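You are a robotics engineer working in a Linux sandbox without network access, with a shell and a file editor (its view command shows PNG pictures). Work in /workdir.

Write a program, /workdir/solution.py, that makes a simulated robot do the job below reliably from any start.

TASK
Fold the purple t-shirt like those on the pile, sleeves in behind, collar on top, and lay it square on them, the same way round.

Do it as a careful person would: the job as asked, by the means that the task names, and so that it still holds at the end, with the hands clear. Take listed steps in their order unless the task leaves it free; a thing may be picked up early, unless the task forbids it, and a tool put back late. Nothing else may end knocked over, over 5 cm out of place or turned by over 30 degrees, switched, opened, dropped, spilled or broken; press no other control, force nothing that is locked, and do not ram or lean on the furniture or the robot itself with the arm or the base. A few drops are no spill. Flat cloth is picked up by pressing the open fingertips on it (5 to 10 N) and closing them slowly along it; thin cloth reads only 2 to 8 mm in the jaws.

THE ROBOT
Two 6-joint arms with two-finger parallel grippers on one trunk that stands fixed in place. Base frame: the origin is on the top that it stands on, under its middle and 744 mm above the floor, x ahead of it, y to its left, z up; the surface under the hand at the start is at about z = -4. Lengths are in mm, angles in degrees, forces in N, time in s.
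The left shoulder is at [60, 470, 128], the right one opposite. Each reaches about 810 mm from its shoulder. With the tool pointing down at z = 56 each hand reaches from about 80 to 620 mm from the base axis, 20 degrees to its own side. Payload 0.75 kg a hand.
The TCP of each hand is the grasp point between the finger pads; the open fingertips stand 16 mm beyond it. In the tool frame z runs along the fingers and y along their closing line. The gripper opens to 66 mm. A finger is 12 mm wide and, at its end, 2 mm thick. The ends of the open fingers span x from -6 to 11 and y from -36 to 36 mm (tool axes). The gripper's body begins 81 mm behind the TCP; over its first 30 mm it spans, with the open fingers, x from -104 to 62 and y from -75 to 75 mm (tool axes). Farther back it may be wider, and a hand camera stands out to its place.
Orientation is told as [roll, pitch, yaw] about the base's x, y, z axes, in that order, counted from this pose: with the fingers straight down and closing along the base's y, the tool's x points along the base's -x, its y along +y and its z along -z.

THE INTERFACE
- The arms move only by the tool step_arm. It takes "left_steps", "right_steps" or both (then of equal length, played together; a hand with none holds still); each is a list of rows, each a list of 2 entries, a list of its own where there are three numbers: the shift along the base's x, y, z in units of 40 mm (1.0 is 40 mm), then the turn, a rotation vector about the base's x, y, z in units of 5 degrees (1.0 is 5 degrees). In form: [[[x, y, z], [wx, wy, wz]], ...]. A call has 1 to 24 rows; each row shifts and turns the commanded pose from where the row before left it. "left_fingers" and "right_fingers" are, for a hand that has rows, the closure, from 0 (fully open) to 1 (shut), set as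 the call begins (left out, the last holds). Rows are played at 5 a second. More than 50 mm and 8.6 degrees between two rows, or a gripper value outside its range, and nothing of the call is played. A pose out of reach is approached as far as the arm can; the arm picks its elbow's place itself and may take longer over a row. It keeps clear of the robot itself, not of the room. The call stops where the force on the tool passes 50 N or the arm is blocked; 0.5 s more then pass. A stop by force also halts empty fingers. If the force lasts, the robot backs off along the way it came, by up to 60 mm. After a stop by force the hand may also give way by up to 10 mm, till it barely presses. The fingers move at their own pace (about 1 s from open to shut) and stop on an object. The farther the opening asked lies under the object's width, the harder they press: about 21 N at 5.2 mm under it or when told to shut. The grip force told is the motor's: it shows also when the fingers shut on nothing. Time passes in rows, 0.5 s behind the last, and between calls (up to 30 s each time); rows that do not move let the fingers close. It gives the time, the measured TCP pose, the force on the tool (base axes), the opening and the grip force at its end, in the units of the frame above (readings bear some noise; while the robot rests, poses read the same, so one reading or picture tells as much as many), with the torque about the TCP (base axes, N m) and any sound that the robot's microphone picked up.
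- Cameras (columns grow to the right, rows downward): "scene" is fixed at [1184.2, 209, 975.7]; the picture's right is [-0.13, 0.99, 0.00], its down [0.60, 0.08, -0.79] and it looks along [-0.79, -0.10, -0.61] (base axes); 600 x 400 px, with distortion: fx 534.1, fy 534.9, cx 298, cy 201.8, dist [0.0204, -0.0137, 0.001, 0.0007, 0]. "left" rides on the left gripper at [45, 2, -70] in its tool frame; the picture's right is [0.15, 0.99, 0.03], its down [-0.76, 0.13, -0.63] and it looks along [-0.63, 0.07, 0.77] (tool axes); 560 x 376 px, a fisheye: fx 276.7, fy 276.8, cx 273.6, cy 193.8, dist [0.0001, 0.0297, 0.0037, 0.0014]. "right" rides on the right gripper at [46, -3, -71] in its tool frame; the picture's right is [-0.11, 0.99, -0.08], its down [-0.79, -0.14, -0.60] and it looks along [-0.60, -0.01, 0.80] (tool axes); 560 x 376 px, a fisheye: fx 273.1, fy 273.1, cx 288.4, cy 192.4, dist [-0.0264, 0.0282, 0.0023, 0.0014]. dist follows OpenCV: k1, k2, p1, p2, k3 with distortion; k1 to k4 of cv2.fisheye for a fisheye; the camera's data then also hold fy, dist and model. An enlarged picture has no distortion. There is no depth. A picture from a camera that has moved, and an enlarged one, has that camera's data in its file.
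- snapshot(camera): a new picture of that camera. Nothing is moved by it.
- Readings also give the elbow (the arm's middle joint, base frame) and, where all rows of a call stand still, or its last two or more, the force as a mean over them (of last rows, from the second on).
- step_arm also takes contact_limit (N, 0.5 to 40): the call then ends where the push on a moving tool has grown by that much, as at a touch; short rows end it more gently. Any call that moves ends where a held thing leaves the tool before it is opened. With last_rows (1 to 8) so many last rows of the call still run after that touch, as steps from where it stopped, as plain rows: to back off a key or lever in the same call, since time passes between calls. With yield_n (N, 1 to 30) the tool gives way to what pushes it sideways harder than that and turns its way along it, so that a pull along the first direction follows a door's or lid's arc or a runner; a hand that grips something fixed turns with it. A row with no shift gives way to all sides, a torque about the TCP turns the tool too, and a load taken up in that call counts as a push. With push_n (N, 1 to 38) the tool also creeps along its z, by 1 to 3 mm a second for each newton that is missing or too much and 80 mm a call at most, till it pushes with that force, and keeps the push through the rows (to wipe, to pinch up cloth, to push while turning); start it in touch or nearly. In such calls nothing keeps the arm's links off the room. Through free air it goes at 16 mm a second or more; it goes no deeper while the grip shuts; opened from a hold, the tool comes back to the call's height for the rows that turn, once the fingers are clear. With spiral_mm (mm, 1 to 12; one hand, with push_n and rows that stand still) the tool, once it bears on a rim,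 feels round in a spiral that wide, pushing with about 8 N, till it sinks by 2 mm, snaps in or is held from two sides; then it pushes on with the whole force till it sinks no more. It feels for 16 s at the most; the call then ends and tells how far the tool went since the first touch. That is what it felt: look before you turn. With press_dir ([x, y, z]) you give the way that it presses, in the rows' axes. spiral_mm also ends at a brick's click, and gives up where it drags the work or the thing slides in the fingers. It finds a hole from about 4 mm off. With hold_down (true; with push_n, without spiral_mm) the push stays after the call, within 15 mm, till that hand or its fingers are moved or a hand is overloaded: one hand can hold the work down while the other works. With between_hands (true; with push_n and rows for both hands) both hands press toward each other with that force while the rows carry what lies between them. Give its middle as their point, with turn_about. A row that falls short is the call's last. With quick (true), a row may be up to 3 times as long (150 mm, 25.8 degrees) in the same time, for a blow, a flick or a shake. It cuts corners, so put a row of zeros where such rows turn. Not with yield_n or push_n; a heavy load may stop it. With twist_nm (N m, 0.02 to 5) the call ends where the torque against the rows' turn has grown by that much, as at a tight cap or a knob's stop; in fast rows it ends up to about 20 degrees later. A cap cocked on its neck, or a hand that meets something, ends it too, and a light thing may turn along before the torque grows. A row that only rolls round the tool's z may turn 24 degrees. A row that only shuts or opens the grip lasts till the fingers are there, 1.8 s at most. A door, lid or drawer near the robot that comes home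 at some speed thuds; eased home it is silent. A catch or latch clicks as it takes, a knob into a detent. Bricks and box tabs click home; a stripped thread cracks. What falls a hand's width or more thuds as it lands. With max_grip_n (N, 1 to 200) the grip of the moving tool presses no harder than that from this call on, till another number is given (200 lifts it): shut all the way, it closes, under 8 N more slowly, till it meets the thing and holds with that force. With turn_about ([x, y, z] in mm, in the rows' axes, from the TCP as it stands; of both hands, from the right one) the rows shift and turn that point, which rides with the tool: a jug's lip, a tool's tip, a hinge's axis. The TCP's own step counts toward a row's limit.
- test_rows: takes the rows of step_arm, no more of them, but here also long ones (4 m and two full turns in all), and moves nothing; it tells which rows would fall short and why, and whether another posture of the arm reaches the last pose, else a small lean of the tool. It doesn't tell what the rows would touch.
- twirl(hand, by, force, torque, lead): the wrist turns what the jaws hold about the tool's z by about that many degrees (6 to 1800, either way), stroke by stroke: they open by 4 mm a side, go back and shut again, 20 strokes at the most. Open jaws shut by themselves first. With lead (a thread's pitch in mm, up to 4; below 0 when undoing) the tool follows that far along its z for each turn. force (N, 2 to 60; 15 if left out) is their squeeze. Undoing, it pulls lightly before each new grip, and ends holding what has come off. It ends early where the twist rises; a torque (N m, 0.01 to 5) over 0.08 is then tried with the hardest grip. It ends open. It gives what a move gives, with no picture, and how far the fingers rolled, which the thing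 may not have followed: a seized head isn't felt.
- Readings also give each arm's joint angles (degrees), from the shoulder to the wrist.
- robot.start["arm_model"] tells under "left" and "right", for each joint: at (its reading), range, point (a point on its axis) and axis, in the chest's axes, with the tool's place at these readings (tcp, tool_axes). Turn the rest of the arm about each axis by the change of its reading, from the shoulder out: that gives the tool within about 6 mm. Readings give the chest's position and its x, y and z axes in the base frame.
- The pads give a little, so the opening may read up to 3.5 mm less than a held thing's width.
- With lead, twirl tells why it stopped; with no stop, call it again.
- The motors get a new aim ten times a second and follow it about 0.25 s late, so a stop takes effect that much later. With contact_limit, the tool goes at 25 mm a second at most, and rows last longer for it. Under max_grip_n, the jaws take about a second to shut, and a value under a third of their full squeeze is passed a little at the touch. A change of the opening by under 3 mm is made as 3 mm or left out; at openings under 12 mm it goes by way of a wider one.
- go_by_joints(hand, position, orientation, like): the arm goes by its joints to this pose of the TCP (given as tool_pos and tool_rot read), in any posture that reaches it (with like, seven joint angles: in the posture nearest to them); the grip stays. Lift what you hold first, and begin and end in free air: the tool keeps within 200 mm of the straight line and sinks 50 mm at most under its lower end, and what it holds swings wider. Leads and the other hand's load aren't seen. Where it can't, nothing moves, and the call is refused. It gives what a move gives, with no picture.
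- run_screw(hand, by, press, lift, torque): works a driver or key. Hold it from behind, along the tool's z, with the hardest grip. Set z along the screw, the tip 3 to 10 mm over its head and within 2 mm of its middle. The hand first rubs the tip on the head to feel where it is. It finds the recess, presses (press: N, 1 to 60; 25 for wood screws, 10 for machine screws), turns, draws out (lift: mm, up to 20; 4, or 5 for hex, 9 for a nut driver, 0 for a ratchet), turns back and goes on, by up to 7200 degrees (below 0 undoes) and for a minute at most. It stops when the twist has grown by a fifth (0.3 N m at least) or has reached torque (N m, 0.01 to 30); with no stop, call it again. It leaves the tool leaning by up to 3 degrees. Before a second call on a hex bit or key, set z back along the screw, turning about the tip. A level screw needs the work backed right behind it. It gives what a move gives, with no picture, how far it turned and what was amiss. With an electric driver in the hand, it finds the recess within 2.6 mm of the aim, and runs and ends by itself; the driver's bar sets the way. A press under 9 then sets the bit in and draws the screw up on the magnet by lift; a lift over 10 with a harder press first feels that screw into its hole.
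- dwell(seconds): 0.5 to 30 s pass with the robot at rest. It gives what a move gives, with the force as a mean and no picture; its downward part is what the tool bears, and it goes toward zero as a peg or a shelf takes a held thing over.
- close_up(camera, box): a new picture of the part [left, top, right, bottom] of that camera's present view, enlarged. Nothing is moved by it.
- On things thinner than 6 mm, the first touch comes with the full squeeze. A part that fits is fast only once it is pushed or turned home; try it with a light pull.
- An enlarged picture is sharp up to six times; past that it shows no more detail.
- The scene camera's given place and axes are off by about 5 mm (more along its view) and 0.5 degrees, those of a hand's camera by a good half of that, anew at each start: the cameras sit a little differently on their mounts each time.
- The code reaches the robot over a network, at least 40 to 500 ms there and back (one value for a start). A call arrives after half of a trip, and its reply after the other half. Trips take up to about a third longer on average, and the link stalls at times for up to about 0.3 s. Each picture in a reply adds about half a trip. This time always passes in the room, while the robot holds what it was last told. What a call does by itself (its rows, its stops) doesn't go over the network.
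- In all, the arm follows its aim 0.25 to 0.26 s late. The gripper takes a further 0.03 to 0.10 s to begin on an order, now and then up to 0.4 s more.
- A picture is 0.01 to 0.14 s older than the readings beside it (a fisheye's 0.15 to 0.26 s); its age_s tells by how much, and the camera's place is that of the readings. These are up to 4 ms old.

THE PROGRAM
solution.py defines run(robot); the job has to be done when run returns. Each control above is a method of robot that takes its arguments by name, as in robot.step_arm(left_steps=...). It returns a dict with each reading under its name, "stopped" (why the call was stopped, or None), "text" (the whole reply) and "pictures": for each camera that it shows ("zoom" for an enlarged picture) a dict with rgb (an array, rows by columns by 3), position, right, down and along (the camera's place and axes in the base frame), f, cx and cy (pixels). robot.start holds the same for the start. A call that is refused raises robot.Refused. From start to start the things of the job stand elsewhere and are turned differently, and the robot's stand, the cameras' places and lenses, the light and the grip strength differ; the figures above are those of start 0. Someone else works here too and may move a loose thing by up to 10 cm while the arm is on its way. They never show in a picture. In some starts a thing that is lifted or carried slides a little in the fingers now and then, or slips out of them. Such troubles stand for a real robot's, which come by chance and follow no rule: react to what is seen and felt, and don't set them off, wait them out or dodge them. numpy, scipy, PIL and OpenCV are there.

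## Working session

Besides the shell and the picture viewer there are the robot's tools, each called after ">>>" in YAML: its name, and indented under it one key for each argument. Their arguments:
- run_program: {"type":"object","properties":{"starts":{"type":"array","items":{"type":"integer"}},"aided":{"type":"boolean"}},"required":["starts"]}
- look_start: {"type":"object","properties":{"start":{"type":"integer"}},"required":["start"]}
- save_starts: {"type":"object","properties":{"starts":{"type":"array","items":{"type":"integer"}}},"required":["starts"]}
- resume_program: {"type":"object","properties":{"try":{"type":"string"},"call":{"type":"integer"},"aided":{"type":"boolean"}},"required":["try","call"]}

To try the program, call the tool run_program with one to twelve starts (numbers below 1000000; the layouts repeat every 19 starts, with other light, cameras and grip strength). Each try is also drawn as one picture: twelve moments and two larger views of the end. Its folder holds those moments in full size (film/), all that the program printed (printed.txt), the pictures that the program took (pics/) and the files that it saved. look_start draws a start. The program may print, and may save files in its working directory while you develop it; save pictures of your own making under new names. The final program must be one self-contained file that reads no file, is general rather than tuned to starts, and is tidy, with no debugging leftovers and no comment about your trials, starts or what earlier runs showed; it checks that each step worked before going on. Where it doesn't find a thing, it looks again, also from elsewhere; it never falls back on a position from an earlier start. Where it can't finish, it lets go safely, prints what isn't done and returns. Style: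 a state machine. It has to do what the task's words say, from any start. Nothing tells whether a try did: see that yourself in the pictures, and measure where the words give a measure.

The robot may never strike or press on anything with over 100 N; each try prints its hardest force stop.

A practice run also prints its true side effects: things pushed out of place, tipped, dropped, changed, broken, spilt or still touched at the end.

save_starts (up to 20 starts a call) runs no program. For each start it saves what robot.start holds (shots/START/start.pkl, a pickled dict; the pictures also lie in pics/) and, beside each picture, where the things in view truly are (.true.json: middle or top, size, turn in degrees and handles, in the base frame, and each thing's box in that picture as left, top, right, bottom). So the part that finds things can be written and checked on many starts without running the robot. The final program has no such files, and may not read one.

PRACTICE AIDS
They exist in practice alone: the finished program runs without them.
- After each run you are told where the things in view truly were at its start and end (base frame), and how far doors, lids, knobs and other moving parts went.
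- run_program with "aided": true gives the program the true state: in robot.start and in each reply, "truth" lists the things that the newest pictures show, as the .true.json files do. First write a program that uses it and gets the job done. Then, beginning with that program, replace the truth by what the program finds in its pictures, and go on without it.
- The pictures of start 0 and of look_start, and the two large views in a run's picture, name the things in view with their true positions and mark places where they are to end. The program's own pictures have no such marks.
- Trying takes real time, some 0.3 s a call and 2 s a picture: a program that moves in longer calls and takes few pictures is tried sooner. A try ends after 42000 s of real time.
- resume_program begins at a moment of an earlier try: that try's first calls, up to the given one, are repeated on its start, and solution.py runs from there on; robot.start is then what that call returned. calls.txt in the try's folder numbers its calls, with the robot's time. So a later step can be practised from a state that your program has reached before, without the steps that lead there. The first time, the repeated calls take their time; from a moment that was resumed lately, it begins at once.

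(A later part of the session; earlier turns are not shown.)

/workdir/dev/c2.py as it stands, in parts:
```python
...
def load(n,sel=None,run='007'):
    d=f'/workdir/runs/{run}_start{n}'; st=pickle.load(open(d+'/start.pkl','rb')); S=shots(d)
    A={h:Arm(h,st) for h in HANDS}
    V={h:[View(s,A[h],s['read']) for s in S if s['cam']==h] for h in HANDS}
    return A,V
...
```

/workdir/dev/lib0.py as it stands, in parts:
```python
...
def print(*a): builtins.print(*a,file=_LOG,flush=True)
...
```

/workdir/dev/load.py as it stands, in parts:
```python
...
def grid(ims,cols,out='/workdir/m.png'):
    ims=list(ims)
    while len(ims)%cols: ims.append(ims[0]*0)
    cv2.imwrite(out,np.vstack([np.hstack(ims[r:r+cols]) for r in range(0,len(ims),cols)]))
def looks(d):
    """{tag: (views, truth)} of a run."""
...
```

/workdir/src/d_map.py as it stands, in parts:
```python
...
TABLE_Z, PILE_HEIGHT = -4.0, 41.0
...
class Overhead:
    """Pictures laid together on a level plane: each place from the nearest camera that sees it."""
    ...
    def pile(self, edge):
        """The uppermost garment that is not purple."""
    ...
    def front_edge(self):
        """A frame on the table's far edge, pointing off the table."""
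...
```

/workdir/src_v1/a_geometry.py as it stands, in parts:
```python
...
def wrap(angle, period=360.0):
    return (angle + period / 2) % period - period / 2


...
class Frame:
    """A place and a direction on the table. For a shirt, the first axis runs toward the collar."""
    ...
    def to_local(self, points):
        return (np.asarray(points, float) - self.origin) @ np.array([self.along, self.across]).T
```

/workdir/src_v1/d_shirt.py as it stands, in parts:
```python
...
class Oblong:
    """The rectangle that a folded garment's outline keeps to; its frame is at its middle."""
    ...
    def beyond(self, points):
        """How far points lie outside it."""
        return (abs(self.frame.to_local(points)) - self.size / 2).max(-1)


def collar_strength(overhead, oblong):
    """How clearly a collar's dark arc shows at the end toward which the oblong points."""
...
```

```bash
cd /workdir/dev; cat > p1.py <<'E'
from load import *
ims=[]
for d in sorted(glob.glob('/workdir/runs/012_start*')):
    L=looks(d); tags=list(L)[:2]; st=pickle.load(open(d+'/start.pkl','rb'))
    T=sorted([t for t in st['truth'] if t['name']=='folded t-shirt'],key=lambda t:-t['centre'][2]); F=Frame(T[0]['centre'],T[0]['yaw']+90) if T else Frame([123,239],197)
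    E=Overhead(L[tags[1]][0],TABLE_Z).front_edge(); out=d.split('start')[1]
    for V in (L[tags[0]][0],L[tags[1]][0],L[tags[0]][0]+L[tags[1]][0]):
        O=Overhead(V,TABLE_Z+PILE_HEIGHT-7); m=O.pile(E); P=Oblong(m,F.angle)
        out+=' | %s %s %.0f b%.0f c%.2f/%.2f'%(P.size.round(),F.to_local(P.frame.origin).round(),wrap(P.frame.angle-F.angle),P.beyond(P.rim).max(),collar_strength(O,P),collar_strength(O,Oblong(m,F.angle+180)))
    print(out)
    if d.endswith(('t13','t14','t20')):
        h='left' if F.origin[1]>0 else 'right'
        ims+=[cv2.resize(v.picture['rgb'][...,::-1],None,fx=.7,fy=.7) for t in tags for v in L[t][0] if v.arm.name==h]
grid(ims,4)
E
python p1.py
```

```text
0 | [206. 172.] [-3. -1.] -0 b7 c0.07/0.02 | [208. 169.] [-4. -1.] -1 b7 c0.07/0.02 | [206. 169.] [-3. -2.] -1 b6 c0.07/0.02
12 | [208. 173.] [-4. -6.] -0 b8 c0.08/0.02 | [208. 173.] [-2. -4.] 1 b8 c0.08/0.02 | [206. 173.] [-3. -6.] 0 b7 c0.08/0.02
13 | [211. 176.] [-3. -2.] 0 b7 c0.08/0.02 | [207. 173.] [-3. -4.] 4 b11 c0.08/0.02 | [208. 173.] [-3. -4.] 1 b9 c0.08/0.03
14 | [207. 174.] [-2. -3.] 1 b7 c0.07/0.01 | [210. 172.] [-3. -4.] 0 b6 c0.04/0.02 | [208. 172.] [-2. -3.] 0 b6 c0.07/0.02
18 | [210. 174.] [-2. -1.] 0 b7 c0.08/0.02 | [210. 173.] [-3. -1.] 0 b8 c0.08/0.02 | [210. 173.] [-2. -1.] 0 b7 c0.08/0.03
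2 | [207. 173.] [-5. -6.] 0 b7 c0.08/0.02 | [206. 172.] [-5. -5.] 1 b7 c0.08/0.02 | [207. 173.] [-5. -5.] 0 b7 c0.08/0.02
20 | [207. 173.] [-8. -4.] 1 b7 c0.08/0.02 | [209. 171.] [-8. -4.] 1 b6 c0.07/0.02 | [207. 172.] [-8. -5.] 1 b7 c0.08/0.02
3 | [209. 174.] [-1. -5.] 0 b9 c0.07/0.02 | [213. 168.] [-3. -3.] 1 b7 c0.07/0.02 | [209. 173.] [-1. -5.] 0 b9 c0.07/0.02
4 | [208. 173.] [-2. -4.] 2 b7 c0.07/0.01 | [208. 173.] [-3. -2.] 1 b8 c0.07/0.02 | [207. 174.] [-2. -3.] 2 b7 c0.07/0.01
6 | [206. 172.] [-10.   0.] 1 b6 c0.07/0.01 | [212. 167.] [-8.  1.] 1 b6 c0.07/0.02 | [206. 170.] [-10.  -1.] 0 b6 c0.08/0.01
8 | [205. 173.] [-5. -5.] 1 b7 c0.09/0.02 | [207. 173.] [-5. -5.] 2 b7 c0.09/0.02 | [205. 173.] [-6. -5.] 2 b7 c0.09/0.02
9 | [205. 173.] [-2. -3.] -0 b8 c0.08/0.01 | [205. 172.] [-1. -4.] -0 b7 c0.09/0.02 | [205. 171.] [-1. -4.] -0 b8 c0.08/0.02
```

View /workdir/m.png

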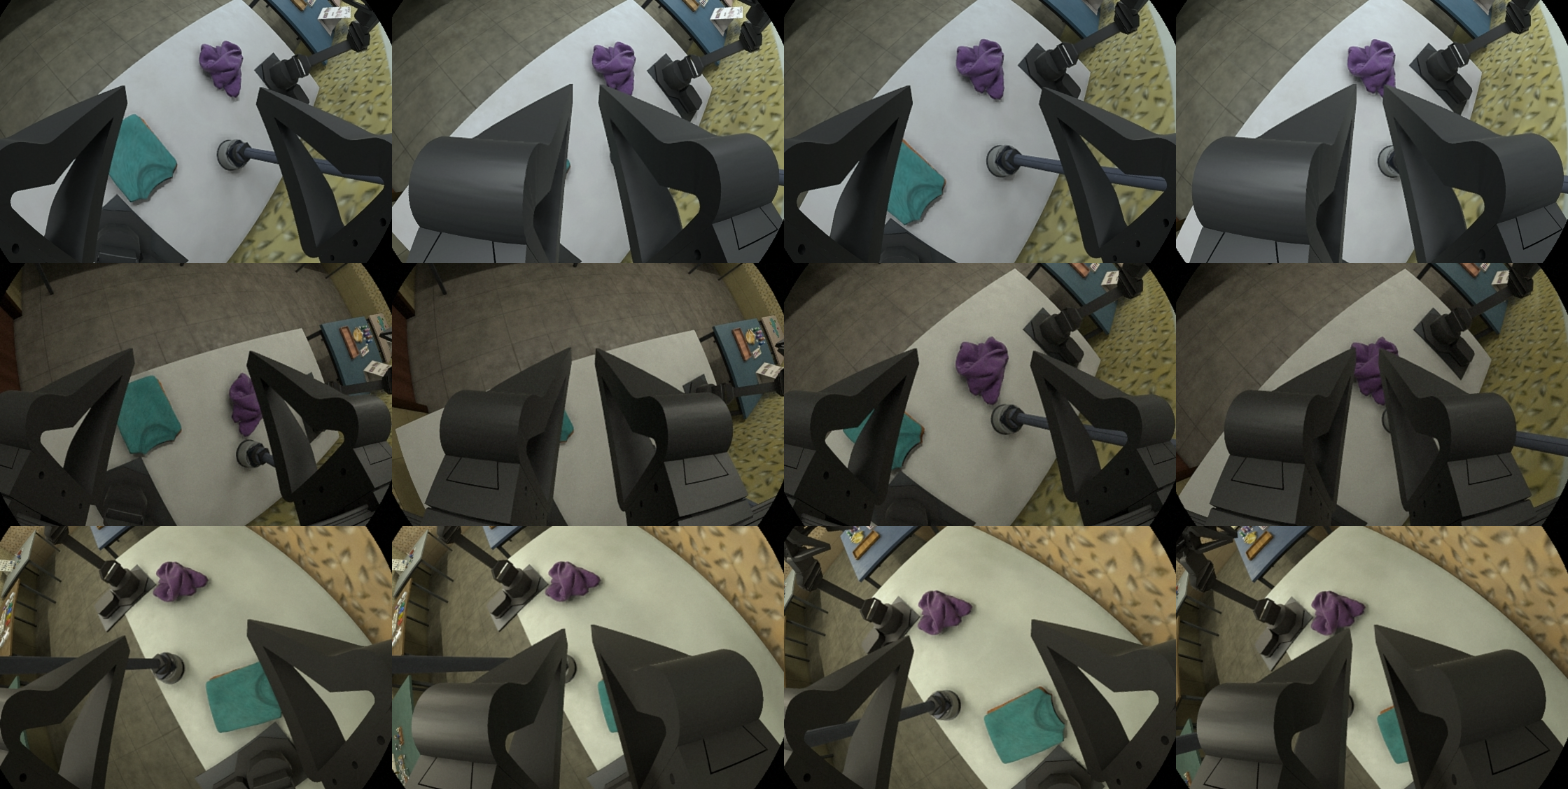

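```bash
cd /workdir; ls; wc -l src/*.py src_v1/*.py dev/*.py; cat src/a_geometry.py src/b_arms.py
```

```text
dev
m.png
m1.png
m2.png
pics
runs
shots
solution.py
src
src_v1
start0
    81 src/a_geometry.py
   246 src/b_arms.py
    92 src/c_camera.py
   125 src/d_map.py
   127 src/d_shirt.py
   146 src/e_cloth.py
   230 src/f_job.py
    81 src_v1/a_geometry.py
   243 src_v1/b_arms.py
    92 src_v1/c_camera.py
   122 src_v1/d_map.py
   127 src_v1/d_shirt.py
   136 src_v1/e_cloth.py
   235 src_v1/f_job.py
    21 dev/c2.py
    21 dev/c3.py
    16 dev/c4.py
    66 dev/cal1.py
    28 dev/dbg.py
    45 dev/dry.py
     7 dev/dry_seq.py
    17 dev/e1.py
    48 dev/e2.py
    47 dev/e3.py
    12 dev/e4.py
    26 dev/e5.py
    26 dev/e6.py
     5 dev/e7.py
    50 dev/e8.py
     8 dev/e9.py
    12 dev/f1.py
    13 dev/f2.py
    13 dev/f3.py
    20 dev/geo.py
    11 dev/grips.py
    85 dev/lib0.py
    18 dev/lib1.py
    44 dev/load.py
    11 dev/maps.py
    11 dev/mont.py
    14 dev/p1.py
     9 dev/tab.py
    13 dev/ten.py
    20 dev/v1.py
    19 dev/v2.py
     9 dev/v3.py
    52 dev/x0.py
    58 dev/x1.py
  2958 total
import itertools

import cv2
import numpy as np
from scipy import ndimage
from scipy.optimize import minimize
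from scipy.spatial import cKDTree
from scipy.spatial.transform import Rotation

HANDS = ("left", "right")
SIDE = {"left": 1.0, "right": -1.0}
UP = np.array([0.0, 0.0, 1.0])


class Setback(Exception):
    """A step did not work out; the state machine lets go and looks again."""


class GiveUp(Exception):
    """The job cannot be finished."""


# ---------------------------------------------------------------- geometry

def norm(v):
    return np.linalg.norm(v, axis=-1)


def unit(v):
    v = np.asarray(v, float)
    return v / np.maximum(norm(v), 1e-9)[..., None]


def heading(angle):
    a = np.radians(angle)
    return np.stack([np.cos(a), np.sin(a)], -1)


def bearing(v):
    v = np.asarray(v, float)
    return np.degrees(np.arctan2(v[..., 1], v[..., 0]))


def wrap(angle, period=360.0):
    return (angle + period / 2) % period - period / 2


def left_of(v):
    v = np.asarray(v, float)
    return np.stack([-v[..., 1], v[..., 0]], -1)


def at_height(xy, z):
    xy = np.asarray(xy, float)[..., :2]
    return np.concatenate([xy, np.broadcast_to(z, xy.shape[:-1])[..., None]], -1)


def rotation(vector):
    return Rotation.from_rotvec(vector, degrees=True).as_matrix()


def turn_between(first, second):
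    return Rotation.from_matrix(second @ np.swapaxes(first, -1, -2)).as_rotvec(degrees=True)


class Frame:
    """A place and a direction on the table. For a shirt, the first axis runs toward the collar."""

    def __init__(self, origin, angle):
        self.origin = np.array(origin[:2], float)
        self.angle = float(wrap(angle))
        self.along = heading(angle)
        self.across = left_of(self.along)

    def to_table(self, points):
        return self.origin + np.asarray(points, float) @ np.array([self.along, self.across])

    def to_local(self, points):
        return (np.asarray(points, float) - self.origin) @ np.array([self.along, self.across]).T


# -------------------------------------------------------------------- arms
# A pose is [x, y, z, yaw, lean x, lean y]: the point between the fingertips, the hand's turn
# about the vertical, and the way and the angle by which the fingers lean from straight down.

UPPER_ARM, FOREARM, HAND, FINGERTIP = 306.0, 300.0, 200.0, np.array([2.5, 0.0, 16.0])
FULL_OPENING = 66.0
FINGERS_DOWN = np.diag([-1.0, 1.0, -1.0])
POLE_FOOT_RADIUS = 54.0
PLATE = np.array([[-155.0, 365.0, -20.0], [165.0, 575.0, 0.0]])
# Upright cylinders that the hands keep out of: x, |y|, radius, top. The pole, then an arm's foot.
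POSTS = np.array([[0, 0, 68, 100], [0, 0, 38, 1000], [60, 470, 120, 100], [60, 470, 80, 160]], float)
# Balls that cover a hand: x, y, z in the tool frame, and radius.
HAND_BALLS = np.array([
    [2, 20, 4, 14], [2, -20, 4, 14], [2, 30, -40, 24], [2, -30, -40, 24], [0, 48, -102, 32],
    [0, -48, -102, 32], [45, 0, -80, 22], [-72, 0, -108, 38], [-10, 0, -150, 45],
    [0, 0, -200, 45]], float)
LEANS = np.vstack([[0.0, 0.0]] + [size * heading(np.arange(0, 360, 360 / count)) for size, count in
                                  ((8, 8), (16, 12), (24, 16), (32, 18), (40, 20), (48, 24),
                                   (56, 24), (64, 24), (74, 24), (86, 24))])


def tool_of(pose):
    """TCP and tool axes for one pose or many."""
    pose = np.asarray(pose, float)
    axes = (rotation(at_height(-left_of(pose[..., 4:6]), 0.0))
            @ rotation(pose[..., 3:4] * UP) @ FINGERS_DOWN)
    return pose[..., :3] - axes @ FINGERTIP, axes


def clearance(points):
    """Distance from the pole, the arms' feet and their plates, less the margin that they need."""
    points = np.stack([points[..., 0], abs(points[..., 1]), points[..., 2]], -1)
    beside = norm(points[..., None, :2] - POSTS[:, :2]) - POSTS[:, 2]
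    above = points[..., 2:] - POSTS[:, 3]
    posts = np.hypot(np.maximum(beside + 30, 0), np.maximum(above + 30, 0)).min(-1) - 30
    return np.minimum(posts, norm(points - np.clip(points, *PLATE)) - 29)


class Arm:
    """One arm's geometry, and the model of how its true pose differs from its readings."""

    # Spreads of six joint offsets, two sags, and the camera's turn and shift on its bracket.
    ERROR_SPREAD = np.array([0.7, 0.7, 1.0, 3.0, 2.0, 3.0, 0.4, 0.4] + [0.3] * 3 + [2.0] * 3)

    def __init__(self, name, start):
        self.name = name
        self.shoulder = np.add(start["arm_model"][name]["point"][1], start["chest position"])
        self.errors = np.zeros(len(self.ERROR_SPREAD))
        self.pose = np.zeros(6)
        self.take_over(start)

    def read_tool(self, reading):
        turned = Rotation.from_euler("xyz", reading[self.name + "_tool_rot"], degrees=True)
        return np.array(reading[self.name + "_tool_pos"], float), turned.as_matrix() @ FINGERS_DOWN

    def true_pose(self, reading):
        tcp, axes = self.corrected(*self.read_tool(reading), 1.0)
        lean = unit(axes[:2, 2]) * np.degrees(np.arccos(np.clip(-axes[2, 2], -1, 1)))
        yaw = bearing((rotation(at_height(left_of(lean), 0.0)) @ axes)[:2, 1]) - 90
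        outward = bearing(tcp - HAND * axes[:, 2] - self.shoulder)
        return np.r_[tcp + axes @ FINGERTIP, outward + wrap(yaw - outward), lean]

    def take_over(self, reading):
        """Go on from where the arm is read to be."""
        self.commanded = self.read_tool(reading)
        self.pose = self.true_pose(reading)

    def elbow_and_wrist(self, tcp, axes):
        wrist = tcp - HAND * axes[..., 2]
        span = wrist - self.shoulder
        length = norm(span)
        cosine = (length ** 2 + UPPER_ARM ** 2 - FOREARM ** 2) / (2 * length * UPPER_ARM)
        rise = np.arcsin(span[..., 2] / length) + np.arccos(np.clip(cosine, -1, 1))
        upper = at_height(unit(span[..., :2]) * np.cos(rise)[..., None], np.sin(rise))
        return self.shoulder + UPPER_ARM * upper, wrist

    def error_basis(self, tcp, axes, point):
        """Turn (degrees) and shift (mm) at a point of the hand for a unit of each error."""
        elbow, wrist = self.elbow_and_wrist(tcp, axes)
        hinge = unit(np.cross(UP, wrist - self.shoulder))
        forearm = unit(wrist - elbow)
        load = (wrist + tcp) / 2
        joints = [(UP, self.shoulder), (hinge, self.shoulder), (hinge, elbow), (forearm, wrist),
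                  (unit(np.cross(forearm, axes[:, 2])), wrist), (axes[:, 2], wrist),
                  (hinge * norm((load - self.shoulder)[:2]) / 500, self.shoulder),
                  (hinge * norm((load - elbow)[:2]) / 300, elbow)]
        turns = [axis for axis, _ in joints] + list(axes.T) + [np.zeros(3)] * 3
        shifts = [np.radians(np.cross(axis, point - pivot)) for axis, pivot in joints]
        return np.array(turns).T, np.array(shifts + [np.zeros(3)] * 3 + list(axes.T)).T

    def corrected(self, tcp, axes, sign):
        """From a reading to the true tool (sign 1), or from the true tool to a command (-1)."""
        turns, shifts = self.error_basis(tcp, axes, tcp)
        errors = sign * self.errors[:8]
        return tcp + shifts[:, :8] @ errors, rotation(turns[:, :8] @ errors) @ axes

    def balls(self, poses):
        """Middles and radii of balls that cover the hand and the forearm."""
        tcp, axes = tool_of(poses)
        elbow, wrist = self.elbow_and_wrist(tcp, axes)
        hand = tcp[:, None] + np.einsum("nij,bj->nbi", axes, HAND_BALLS[:, :3])
        forearm = wrist[:, None] + np.linspace(0.17, 1, 6)[:, None] * (elbow - wrist)[:, None]
        return np.concatenate([hand, forearm], 1), np.r_[HAND_BALLS[:, 3], [38.0] * 6]

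    def strain(self, poses):
        """How far poses pass the joints' limits or come too near the pole, the feet or the table."""
        tcp, axes = tool_of(poses)
        elbow, wrist = self.elbow_and_wrist(tcp, axes)
        span, forearm, fingers = wrist - self.shoulder, unit(wrist - elbow), axes[..., 2]
        bend = np.degrees(np.arccos(np.clip((forearm * fingers).sum(-1), -1, 1)))
        hinge = unit(np.cross(forearm, fingers))
        twist = np.degrees(np.arccos(np.clip((hinge * unit(np.cross(UP, span))).sum(-1), -1, 1)))
        roll = np.degrees(np.arctan2(-(hinge * axes[..., 0]).sum(-1), (hinge * axes[..., 1]).sum(-1)))
        rough = poses[:, 3] - bearing(span)
        roll = rough + wrap(roll - rough)
        middles, radii = self.balls(poses)
        excess = [norm(span) - 588, 175 - norm(span), 35 - norm(span[:, :2]), bend - 120, 14 - bend,
                  twist - 95, abs(roll) - 166, (radii - clearance(middles))[:, :14].max(-1),
                  (radii + 12 - middles[..., 2])[:, 4:].max(-1)]
        return np.maximum(excess, 0).sum(0)


class Hands:
    """Plans and plays the motions of both arms, in true coordinates."""

    def __init__(self, robot):
        self.robot = robot
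        self.reading = robot.start
        self.arms = {hand: Arm(hand, robot.start) for hand in HANDS}

    def pose(self, hand):
        return self.arms[hand].pose.copy()

    def tip(self, hand):
        return self.arms[hand].true_pose(self.reading)[:3]

    def force(self, hand):
        return np.array(self.reading[hand + "_wrist_force"], float)

    def gap(self, hand):
        return self.reading[hand + "_finger_gap"]

    def crowding(self, left_poses, right_poses):
        """By how much each left pose comes too near each right one."""
        left, radii = self.arms["left"].balls(left_poses)
        right, _ = self.arms["right"].balls(right_poses)
        apart = norm(left[:, None, :, None] - right[None, :, None]) - radii[:, None] - radii
        return np.maximum(18 - apart.min((2, 3)), 0)

    def choose(self, options):
        """The cheapest poses that go together, from {hand: (poses, costs)}; and their cost."""
        short = {}
        for hand in HANDS:
            poses, costs = options.get(hand, (self.pose(hand)[None], np.zeros(1)))
            if hand in options:
                costs = costs + 30 * self.arms[hand].strain(poses)
            order = np.argsort(costs)[:130]
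            short[hand] = poses[order], costs[order]
        for count in (1, 30, 130):
            (left, left_cost), (right, right_cost) = ((p[:count], c[:count]) for p, c in short.values())
            crowding = self.crowding(left, right)
            if not crowding.min():
                break
        total = left_cost[:, None] + right_cost + 30 * crowding
        i, j = np.unravel_index(total.argmin(), total.shape)
        chosen = {"left": left[i], "right": right[j]}
        return {hand: chosen[hand] for hand in options}, total[i, j]

    def trouble(self, poses):
        """Zero if the arms can take these poses together."""
        both = [poses.get(hand, self.pose(hand))[None] for hand in HANDS]
        return self.crowding(*both)[0, 0] + sum(
            self.arms[hand].strain(pose[None])[0] for hand, pose in poses.items())

    def route(self, stops):
        """Poses for stops given as {hand: pose}, leaning otherwise only where the arms have to."""
        last = {hand: self.pose(hand) for hand in HANDS}
        route = []
        for stop in stops:
            options = {}
            for hand, place in stop.items():
                leans = np.vstack([LEANS, last[hand][4:], place[4:]])
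                poses = np.hstack([np.tile(place[:4], (len(leans), 1)), leans])
                options[hand] = poses, norm(leans - place[4:]) + 0.7 * norm(leans - last[hand][4:])
            route.append(self.choose(options)[0])
            last.update(route[-1])
        return route

    def move(self, route, pace=45.0, opening=None, rest=0, **options):
        """Go through poses at `pace` mm a row (one value, or one a leg), then stand for `rest` rows."""
        paces = np.broadcast_to(pace, len(route))
        quick = bool(paces.max() > 48)
        rows = {hand: [] for hand in route[0]}
        for poses, stride in zip(route, paces):
            self.add_rows(rows, poses, stride, 18.0 if quick else 7.5)
        for hand in rows:
            rows[hand] += [[[0.0] * 3] * 2] * rest
            if opening is not None:
                options[hand + "_fingers"] = 1 - opening / FULL_OPENING
        if quick:
            options["quick"] = True
        for first in range(0, len(next(iter(rows.values()))), 24):
            steps = {hand + "_steps": rows[hand][first:first + 24] for hand in rows}
            self.reading = self.robot.step_arm(**steps, **options)
            if self.reading["stopped"]:
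                break
        stopped = self.reading["stopped"]
        if not stopped and any(map(self.astray, rows)):
            self.reading = self.robot.dwell(seconds=0.5)
        short = [hand for hand in rows if stopped or self.astray(hand)]
        for hand in short:
            self.arms[hand].take_over(self.reading)
        if short:
            raise Setback(stopped or "an arm fell short of its pose")

    def astray(self, hand):
        arm = self.arms[hand]
        tcp, axes = arm.read_tool(self.reading)
        return norm(tcp - arm.commanded[0]) > 32 or norm(turn_between(axes, arm.commanded[1])) > 7

    def add_rows(self, rows, poses, stride, swing):
        count = 1
        for hand, pose in poses.items():
            tcp, _ = self.arms[hand].corrected(*tool_of(pose), -1.0)
            count = max(count, norm(tcp - self.arms[hand].commanded[0]) / stride,
                        norm((pose - self.pose(hand))[3:]) / swing)
        for hand, pose in poses.items():
            arm = self.arms[hand]
            for between in np.linspace(arm.pose, pose, int(np.ceil(count)) + 1)[1:]:
                tcp, axes = arm.corrected(*tool_of(between), -1.0)
                rows[hand].append([((tcp - arm.commanded[0]) / 40).tolist(),
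                                   (turn_between(arm.commanded[1], axes) / 5).tolist()])
                arm.commanded = tcp, axes
            arm.pose = np.array(pose, float)

    def go(self, stops, **options):
        self.move(self.route(stops), **options)

    def shift(self, shifts, **options):
        self.move([{hand: self.pose(hand) + np.r_[by, 0, 0, 0] for hand, by in shifts.items()}],
                  **options)

    def set_fingers(self, hands, opening, **options):
        self.shift({hand: np.zeros(3) for hand in hands}, opening=opening, **options)
```

```bash
cd /workdir; cat src/c_camera.py src/d_map.py src/d_shirt.py
```

```text
# ----------------------------------------------------------------- cameras

def sample(image, pixels):
    """The image's values at these pixels; NaN outside it."""
    shape = pixels.shape[:-1]
    pixels = pixels.astype(np.float32).reshape(shape[0], -1, 2)
    values = cv2.remap(image, pixels, None, cv2.INTER_LINEAR, borderValue=(np.nan,) * 4)
    return values.reshape(shape + image.shape[2:])


class View:
    """A picture, its camera, and its colours as fractions of the table's white."""

    def __init__(self, picture, arm, reading):
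        self.picture, self.arm = picture, arm
        self.read_position = np.array(picture["position"], float)
        self.read_axes = np.array([picture[key] for key in ("right", "down", "along")], float).T
        self.basis = np.vstack(arm.error_basis(*arm.read_tool(reading), self.read_position))
        image = cv2.GaussianBlur(np.asarray(picture["rgb"], np.float32), (0, 0), 0.7)
        table = at_height(np.stack(np.mgrid[-100:380:12, -650:650:12], -1), 0.0)
        seen = sample(image, self.project(table)).reshape(-1, 3)
        seen = seen[np.isfinite(seen[:, 0])]
        grey = seen.min(1)
        self.colours = image / np.median(seen[grey >= 0.8 * np.percentile(grey, 92)], 0)

    def camera(self, nudge=0.0):
        change = self.basis @ self.arm.errors + nudge
        return self.read_position + change[3:], rotation(change[:3]) @ self.read_axes

    def project(self, points, nudge=0.0):
        position, axes = self.camera(nudge)
        local = (points - position) @ axes
        off_axis = np.maximum(norm(local[..., :2]), 1e-9)
        angle = np.arctan2(off_axis, local[..., 2])
        lens = self.picture
        scale = angle * np.polyval([*lens["dist"][::-1], 1.0], angle ** 2) / off_axis
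        return local[..., :2] * scale[..., None] * [lens["f"], lens["fy"]] + [lens["cx"], lens["cy"]]


def own_edges():
    """Points and outward normals along the rims of the robot's foot plates and of its pole."""
    edges = [np.r_[POLE_FOOT_RADIUS * way, way] for way in heading(np.arange(0, 360, 8))]
    (back, inner, _), (front, outer, _) = PLATE
    for side in SIDE.values():
        edges += [(x, side * y, 0, side * way) for x in np.arange(back + 10, front - 5, 10)
                  for y, way in ((inner, -1), (outer, 1))]
        edges += [(front, side * y, 1, 0) for y in np.arange(inner + 10, outer - 5, 8)]
    edges = np.array(edges, float)
    return at_height(edges[:, :2], 0.0), at_height(edges[:, 2:], 0.0)


def match_edges(view, brightness, reach):
    """Rim points that show within `reach` pixels, their normals in the picture and their offsets."""
    points, normals = own_edges()
    pixels = view.project(points)
    across = left_of(unit(view.project(points + np.cross(normals, UP)) - pixels))
    across *= np.sign(((view.project(points + normals) - pixels) * across).sum(1))[:, None]
    offsets = np.arange(-reach - 2, reach + 2.1, 0.5)
    profile = sample(brightness, pixels[:, None] + offsets[:, None] * across[:, None])
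    rise = (profile[:, 8:] - profile[:, :-8] + profile[:, 6:-2] - profile[:, 2:-6]) / 2
    rise = np.nan_to_num(np.where(profile[:, 8:] > 0.5, rise, 0))
    offsets = offsets[4:-4]
    best = (rise * (1 - 0.3 * (offsets / reach) ** 2)).argmax(1)
    facing = (unit((view.camera()[0] - points)[:, :2]) * normals[:, :2]).sum(1) > 0.1
    found = ((rise.max(1) > 0.2) & (abs(offsets[best]) < reach)
             & (facing | (norm(points) > 2 * POLE_FOOT_RADIUS)))
    return points[found], across[found], offsets[best][found]


def calibrate(arm, views):
    """Fit the arm's errors so that the robot's own plates and pole show where they are."""
    images = [view.colours.min(2) for view in views]
    fingers = ndimage.binary_dilation(np.max(images, 0) < 0.55, iterations=3)
    images = [np.where(fingers, np.float32("nan"), image) for image in images]
    for reach in (26, 22, 18, 14, 10, 8, 6, 4, 3, 3):
        slopes, misses = [], []
        for view, image in zip(views, images):
            points, across, offsets = match_edges(view, image, reach)
            pixels = view.project(points)
            moves = [((view.project(points, nudge) - pixels) * across).sum(1) for nudge in 0.1 * np.eye(6)]
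            slopes.append(np.transpose(moves) / 0.1 @ view.basis)
            misses.append(offsets)
        slopes, misses = np.vstack(slopes), np.concatenate(misses)
        step = np.zeros_like(arm.errors)
        for _ in range(4):
            weights = 0.25 / (1 + (4 * (misses - slopes @ step) / reach) ** 2) * (3 / reach) ** 2
            step = np.linalg.solve((slopes.T * weights) @ slopes + np.diag(Arm.ERROR_SPREAD ** -2),
                                   slopes.T @ (weights * misses) - arm.errors / Arm.ERROR_SPREAD ** 2)
        arm.errors = arm.errors + step
    return int((abs(misses - slopes @ step) < 1).sum())


# ---------------------------------------------------- the table from above

CELL = 2.0
GRID = np.stack(np.mgrid[-160:680:CELL, -600:600:CELL], -1)
TABLE_Z, PILE_HEIGHT = -4.0, 41.0


def cells(points):
    return ((np.asarray(points, float) - GRID[0, 0]) / CELL)[..., ::-1]


def value_at(image, points):
    return ndimage.map_coordinates(image, np.moveaxis(cells(points)[..., ::-1], -1, 0),
                                   order=1, mode="nearest")


def disc(radius):
    return cv2.getStructuringElement(cv2.MORPH_ELLIPSE, (2 * int(radius / CELL) + 1,) * 2)


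def morph(mask, operation, radius):
    return cv2.morphologyEx(mask.astype(np.uint8), operation, disc(radius)) > 0


def largest(mask):
    labels, count = ndimage.label(mask)
    return labels == 1 + np.bincount(labels.ravel())[1:].argmax() if count else mask


def area(mask):
    return mask.sum() * CELL ** 2


def depth_inside(mask):
    """Distance from the mask's rim: positive inside, negative outside."""
    inside, outside = (cv2.distanceTransform(m.astype(np.uint8), cv2.DIST_L2, 5) for m in (mask, ~mask))
    return np.where(mask, inside - 0.5, 0.5 - outside) * CELL


def outline(mask):
    """The mask's rim as evenly spaced points, anticlockwise."""
    contours, _ = cv2.findContours(mask.astype(np.uint8), cv2.RETR_EXTERNAL, cv2.CHAIN_APPROX_NONE)
    rim = max(contours, key=len)[:, 0, ::-1] * CELL + GRID[0, 0]
    return resample(ndimage.gaussian_filter1d(rim, 1.5, axis=0, mode="wrap"), 4.0)


def resample(polygon, spacing):
    closed = np.vstack([polygon, polygon[:1]])
    way = np.r_[0, np.cumsum(norm(np.diff(closed, axis=0)))]
    return np.stack([np.interp(np.arange(0, way[-1], spacing), way, c) for c in closed.T], -1)


def is_purple(colours):
    red, green, blue = np.moveaxis(colours, -1, 0)
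    return ((red + blue) / 2 - green > 0.02 + 0.13 * green) & (np.minimum(red, blue) > 1.06 * green)


def is_coloured(colours):
    return colours.max(-1) > 1.3 * colours.min(-1) + 0.04


def purple_patches(colours):
    purple = morph(morph(is_purple(colours), cv2.MORPH_OPEN, 4), cv2.MORPH_CLOSE, 4)
    return ndimage.binary_fill_holes(purple)


class Overhead:
    """Pictures laid together on a level plane: each place from the nearest camera that sees it."""

    def __init__(self, views, height):
        points = at_height(GRID, height)
        self.colours = np.zeros(points.shape, np.float32)
        self.seen = np.zeros(points.shape[:2], bool)
        self.bare = np.zeros(points.shape[:2], bool)
        nearest = np.full(points.shape[:2], np.inf)
        for view in views:
            colours = np.nan_to_num(sample(view.colours, view.project(points)))
            plain = ~is_coloured(colours) & ~is_purple(colours)
            dark = morph(plain & (colours.max(-1) < 0.5), cv2.MORPH_OPEN, 8)
            free = ~morph(dark, cv2.MORPH_DILATE, 10)
            distance = np.where(free, norm(GRID - view.camera()[0][:2]), 1e6)
            better = distance < nearest - 20
            self.colours[better], nearest[better] = colours[better], distance[better]
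            self.seen |= free
            self.bare |= free & ~morph(purple_patches(colours), cv2.MORPH_DILATE, 10)

    def shirt(self):
        return ndimage.binary_fill_holes(largest(purple_patches(self.colours) & ~self.bare))

    def print_area(self, shirt):
        return area(morph(shirt & ~is_purple(self.colours) & (self.colours.max(-1) > 0.6), cv2.MORPH_OPEN, 4))

    def emblem(self, shirt):
        """The yellow middle of the print on the shirt's front, or None if it does not show."""
        red, green, blue = np.moveaxis(self.colours, -1, 0)
        yellow = (green > 1.2 * blue + 0.03) & (green > 0.72 * red) & (red > 0.45)
        yellow = largest(yellow & morph(shirt, cv2.MORPH_CLOSE, 40))
        return GRID[yellow].mean(0) if area(yellow) > 60 else None

    def pile(self, edge):
        """The uppermost garment that is not purple."""
        on_table = (edge.to_local(GRID)[..., 0] < 5) & (GRID[..., 0] > -90) & self.seen
        garments = largest(morph(is_coloured(self.colours) & ~is_purple(self.colours) & on_table,
                                 cv2.MORPH_OPEN, 8))
        if not garments.any():
            return garments
        tints = self.colours - self.colours.mean(-1, keepdims=True)
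        tint = np.median(tints[garments], 0)
        alike = (tints @ tint > 0.45 * tint @ tint) & (unit(tints) @ unit(tint) > 0.8)
        return ndimage.binary_fill_holes(largest(morph(alike & on_table, cv2.MORPH_OPEN, 6)))

    def front_edge(self):
        """A frame on the table's far edge, pointing off the table."""
        grey = np.where(self.seen, self.colours.min(-1), np.nan).astype(np.float32)
        ahead = np.arange(320.0, 640.0, CELL)
        local = np.stack(np.meshgrid(ahead, np.arange(-400.0, 400.0, 10.0), indexing="ij"), -1)
        best, edge = 0.06, Frame([ahead[-1], 0], 0)
        for angle in np.arange(-15, 15.1, 0.5):
            profile = sample(grey, cells(Frame([0, 0], angle).to_table(local)))
            drop = np.nan_to_num(profile[:-4] - profile[4:]).clip(0, 0.3).mean(1)
            if drop.max() > best:
                best, edge = drop.max(), Frame(heading(angle) * ahead[drop.argmax() + 2], angle)
        return edge


# --------------------------------------------------------------- the shirt
# Places on the shirt are [from the hem toward the collar, to the left of its middle line].

HALF_PATTERN = np.array([[0, 150], [243, 152], [245, 195], [328, 239], [392, 135], [427, 50]], float)
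PATTERN = resample(np.vstack([HALF_PATTERN * [1, -1], [415, 0], HALF_PATTERN[::-1]]), 4.0)
LANDMARKS = np.array([[305.0, 0.0], HALF_PATTERN[1], HALF_PATTERN[1] * [1, -1]])  # print, armpits
FLAT_AREA = cv2.contourArea(PATTERN.astype(np.float32))


def outward_normals(rim):
    return -left_of(unit(np.roll(rim, -2, 0) - np.roll(rim, 2, 0)))


def turning(rim):
    """By how many degrees a rim turns left about each of its points."""
    return wrap(bearing(np.roll(rim, -5, 0) - rim) - bearing(rim - np.roll(rim, 5, 0)))


class Shirt:
    """The T-shirt's pattern, laid and bent so that it explains as much of an outline as it can."""

    KNOTS = np.stack(np.mgrid[0:421:140, -210:211:140], -1).reshape(-1, 2)

    def __init__(self, mask, emblem, edge, angles=range(0, 360, 15), pattern=PATTERN):
        self.mask, self.emblem, self.pattern = mask, emblem, pattern
        rim = outline(mask)
        on_table = edge.to_local(rim)[:, 0] < 5
        self.rim, self.normals = rim[on_table], outward_normals(rim)[on_table]
        self.notches = rim[on_table & (turning(rim) < -40)]
        fits = [self.bend_pattern(frame) for frame in self.likely_frames(angles)]
        self.score, self.frame, self.bends = max(fits, key=lambda fit: fit[0])

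    def likely_frames(self, angles):
        """For each direction, where the unbent pattern fits best."""
        step = 4.0
        plane = np.stack(np.mgrid[-300:740:step, -520:520:step], -1)
        distance, nearest = cKDTree(self.pattern).query(plane)
        normals = outward_normals(self.pattern)[nearest]
        outside = np.where(((plane - self.pattern[nearest]) * normals).sum(-1) > 0, distance, 0)
        closeness, overhang = np.exp(-(distance / 16) ** 2), np.clip(outside - 12, 0, 60) / 25
        middles = np.stack(np.mgrid[100:331:10, -110:111:10], -1).reshape(-1, 1, 2)
        middle = GRID[self.mask].mean(0)
        for angle in angles:
            frame = Frame(middle, angle)
            index = ((frame.to_local(self.rim[::3]) + middles - plane[0, 0]) / step).round().astype(int)
            i, j = np.moveaxis(index.clip(0, len(plane) - 1), -1, 0)
            alike = (normals[i, j] * frame.to_local(middle + self.normals[::3])).sum(-1).clip(0) ** 6
            score = 12 * (closeness[i, j] * alike - overhang[i, j]).sum(1)
            score += self.landmark_score(frame.to_table(LANDMARKS - middles))
            yield Frame(frame.to_table(-middles[score.argmax(), 0]), angle)

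    def landmark_score(self, landmarks):
        score = 0.0
        if len(self.notches):
            misses = cKDTree(self.notches).query(landmarks[..., 1:, :])[0]
            score += 140 * np.exp(-(misses / 22) ** 2).sum(-1)
        if self.emblem is not None:
            score -= 3 * norm(landmarks[..., 0, :] - self.emblem).clip(0, 150)
        return score

    def basis(self, places):
        places = np.asarray(places, float)
        bumps = 9 * np.exp(-(norm(places[..., None, :] - self.KNOTS) / 140) ** 2)
        return np.concatenate([bumps, 0.05 * (places - [220, 0]), 25 + 0 * places[..., :1]], -1)

    def bend_pattern(self, frame):
        basis = self.basis(self.pattern)
        bends = np.zeros((basis.shape[1], 2))
        for reach in (24, 20, 16, 14, 12, 10, 8, 8):
            laid = frame.to_table(self.pattern) + basis @ bends
            tree = cKDTree(np.hstack([laid, 2 * reach * outward_normals(laid)]))
            distance, nearest = tree.query(np.hstack([self.rim, 2 * reach * self.normals]))
            weights = np.exp(-0.5 * (distance / reach) ** 2)
            slopes = (basis[nearest][..., None] * self.normals[:, None]).reshape(len(nearest), -1)
            misses = ((self.rim - frame.to_table(self.pattern[nearest])) * self.normals).sum(1)
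            bends = np.linalg.solve((slopes.T * weights) @ slopes + 60 * np.eye(slopes.shape[1]),
                                    slopes.T @ (weights * misses)).reshape(-1, 2)
        polygon = laid.astype(np.float32)
        outside = np.array([-cv2.pointPolygonTest(polygon, tuple(point), True) for point in self.rim])
        score = 4 * (weights.sum() - np.clip(outside - 8, 0, 60).sum() / 25) - 4 * (bends ** 2).sum()
        score += self.landmark_score(frame.to_table(LANDMARKS) + self.basis(LANDMARKS) @ bends)
        return score, frame, bends

    def place(self, places):
        """Where places of the pattern lie on the table."""
        return self.frame.to_table(places) + self.basis(places) @ self.bends

    def shows(self, place, radius):
        """The share of the pattern's rim about this place that lies on the outline."""
        laid = self.place(self.pattern[norm(self.pattern - place) < radius])
        return (cKDTree(self.rim).query(laid)[0] < 9).mean()


class Oblong:
    """The rectangle that a folded garment's outline keeps to; its frame is at its middle."""

    def __init__(self, mask, toward=None):
        self.rim = outline(mask)
        normals = outward_normals(self.rim)
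        angle = np.degrees(np.angle(np.exp(4j * np.radians(bearing(normals))).sum())) / 4
        if toward is None:
            toward = bearing(np.linalg.eigh(np.cov(GRID[mask].T))[1][:, 1])
        frame = Frame(GRID[mask].mean(0), toward + wrap(angle - toward, 90))
        local, facing = frame.to_local(self.rim), frame.to_local(frame.origin + normals)
        low, high = (np.array([np.median(local[way * facing[:, axis] > 0.7, axis]) for axis in (0, 1)])
                     for way in (-1, 1))
        self.frame = Frame(frame.to_table((low + high) / 2), frame.angle)
        self.size = high - low

    def beyond(self, points):
        """How far points lie outside it."""
        return (abs(self.frame.to_local(points)) - self.size / 2).max(-1)


def collar_strength(overhead, oblong):
    """How clearly a collar's dark arc shows at the end toward which the oblong points."""
    shade = np.log(overhead.colours.sum(-1) + 0.05)
    turns = np.radians(np.arange(-55, 56, 5))
    best = 0.0
    for radius, aside in itertools.product((45, 55, 70), (-10, -5, 0, 5, 10)):
        arc = np.stack([radius * (1 - np.cos(turns)), radius * np.sin(turns) + aside], -1)
        depths = np.stack([oblong.size[0] / 2 - np.arange(32, 96, 2), np.zeros(32)], -1)
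        profile = value_at(shade, oblong.frame.to_table(depths[:, None] + arc)).mean(1)
        best = max(best, (np.minimum(profile[:-10], profile[10:]) - profile[5:-5]).max())
    return best
```

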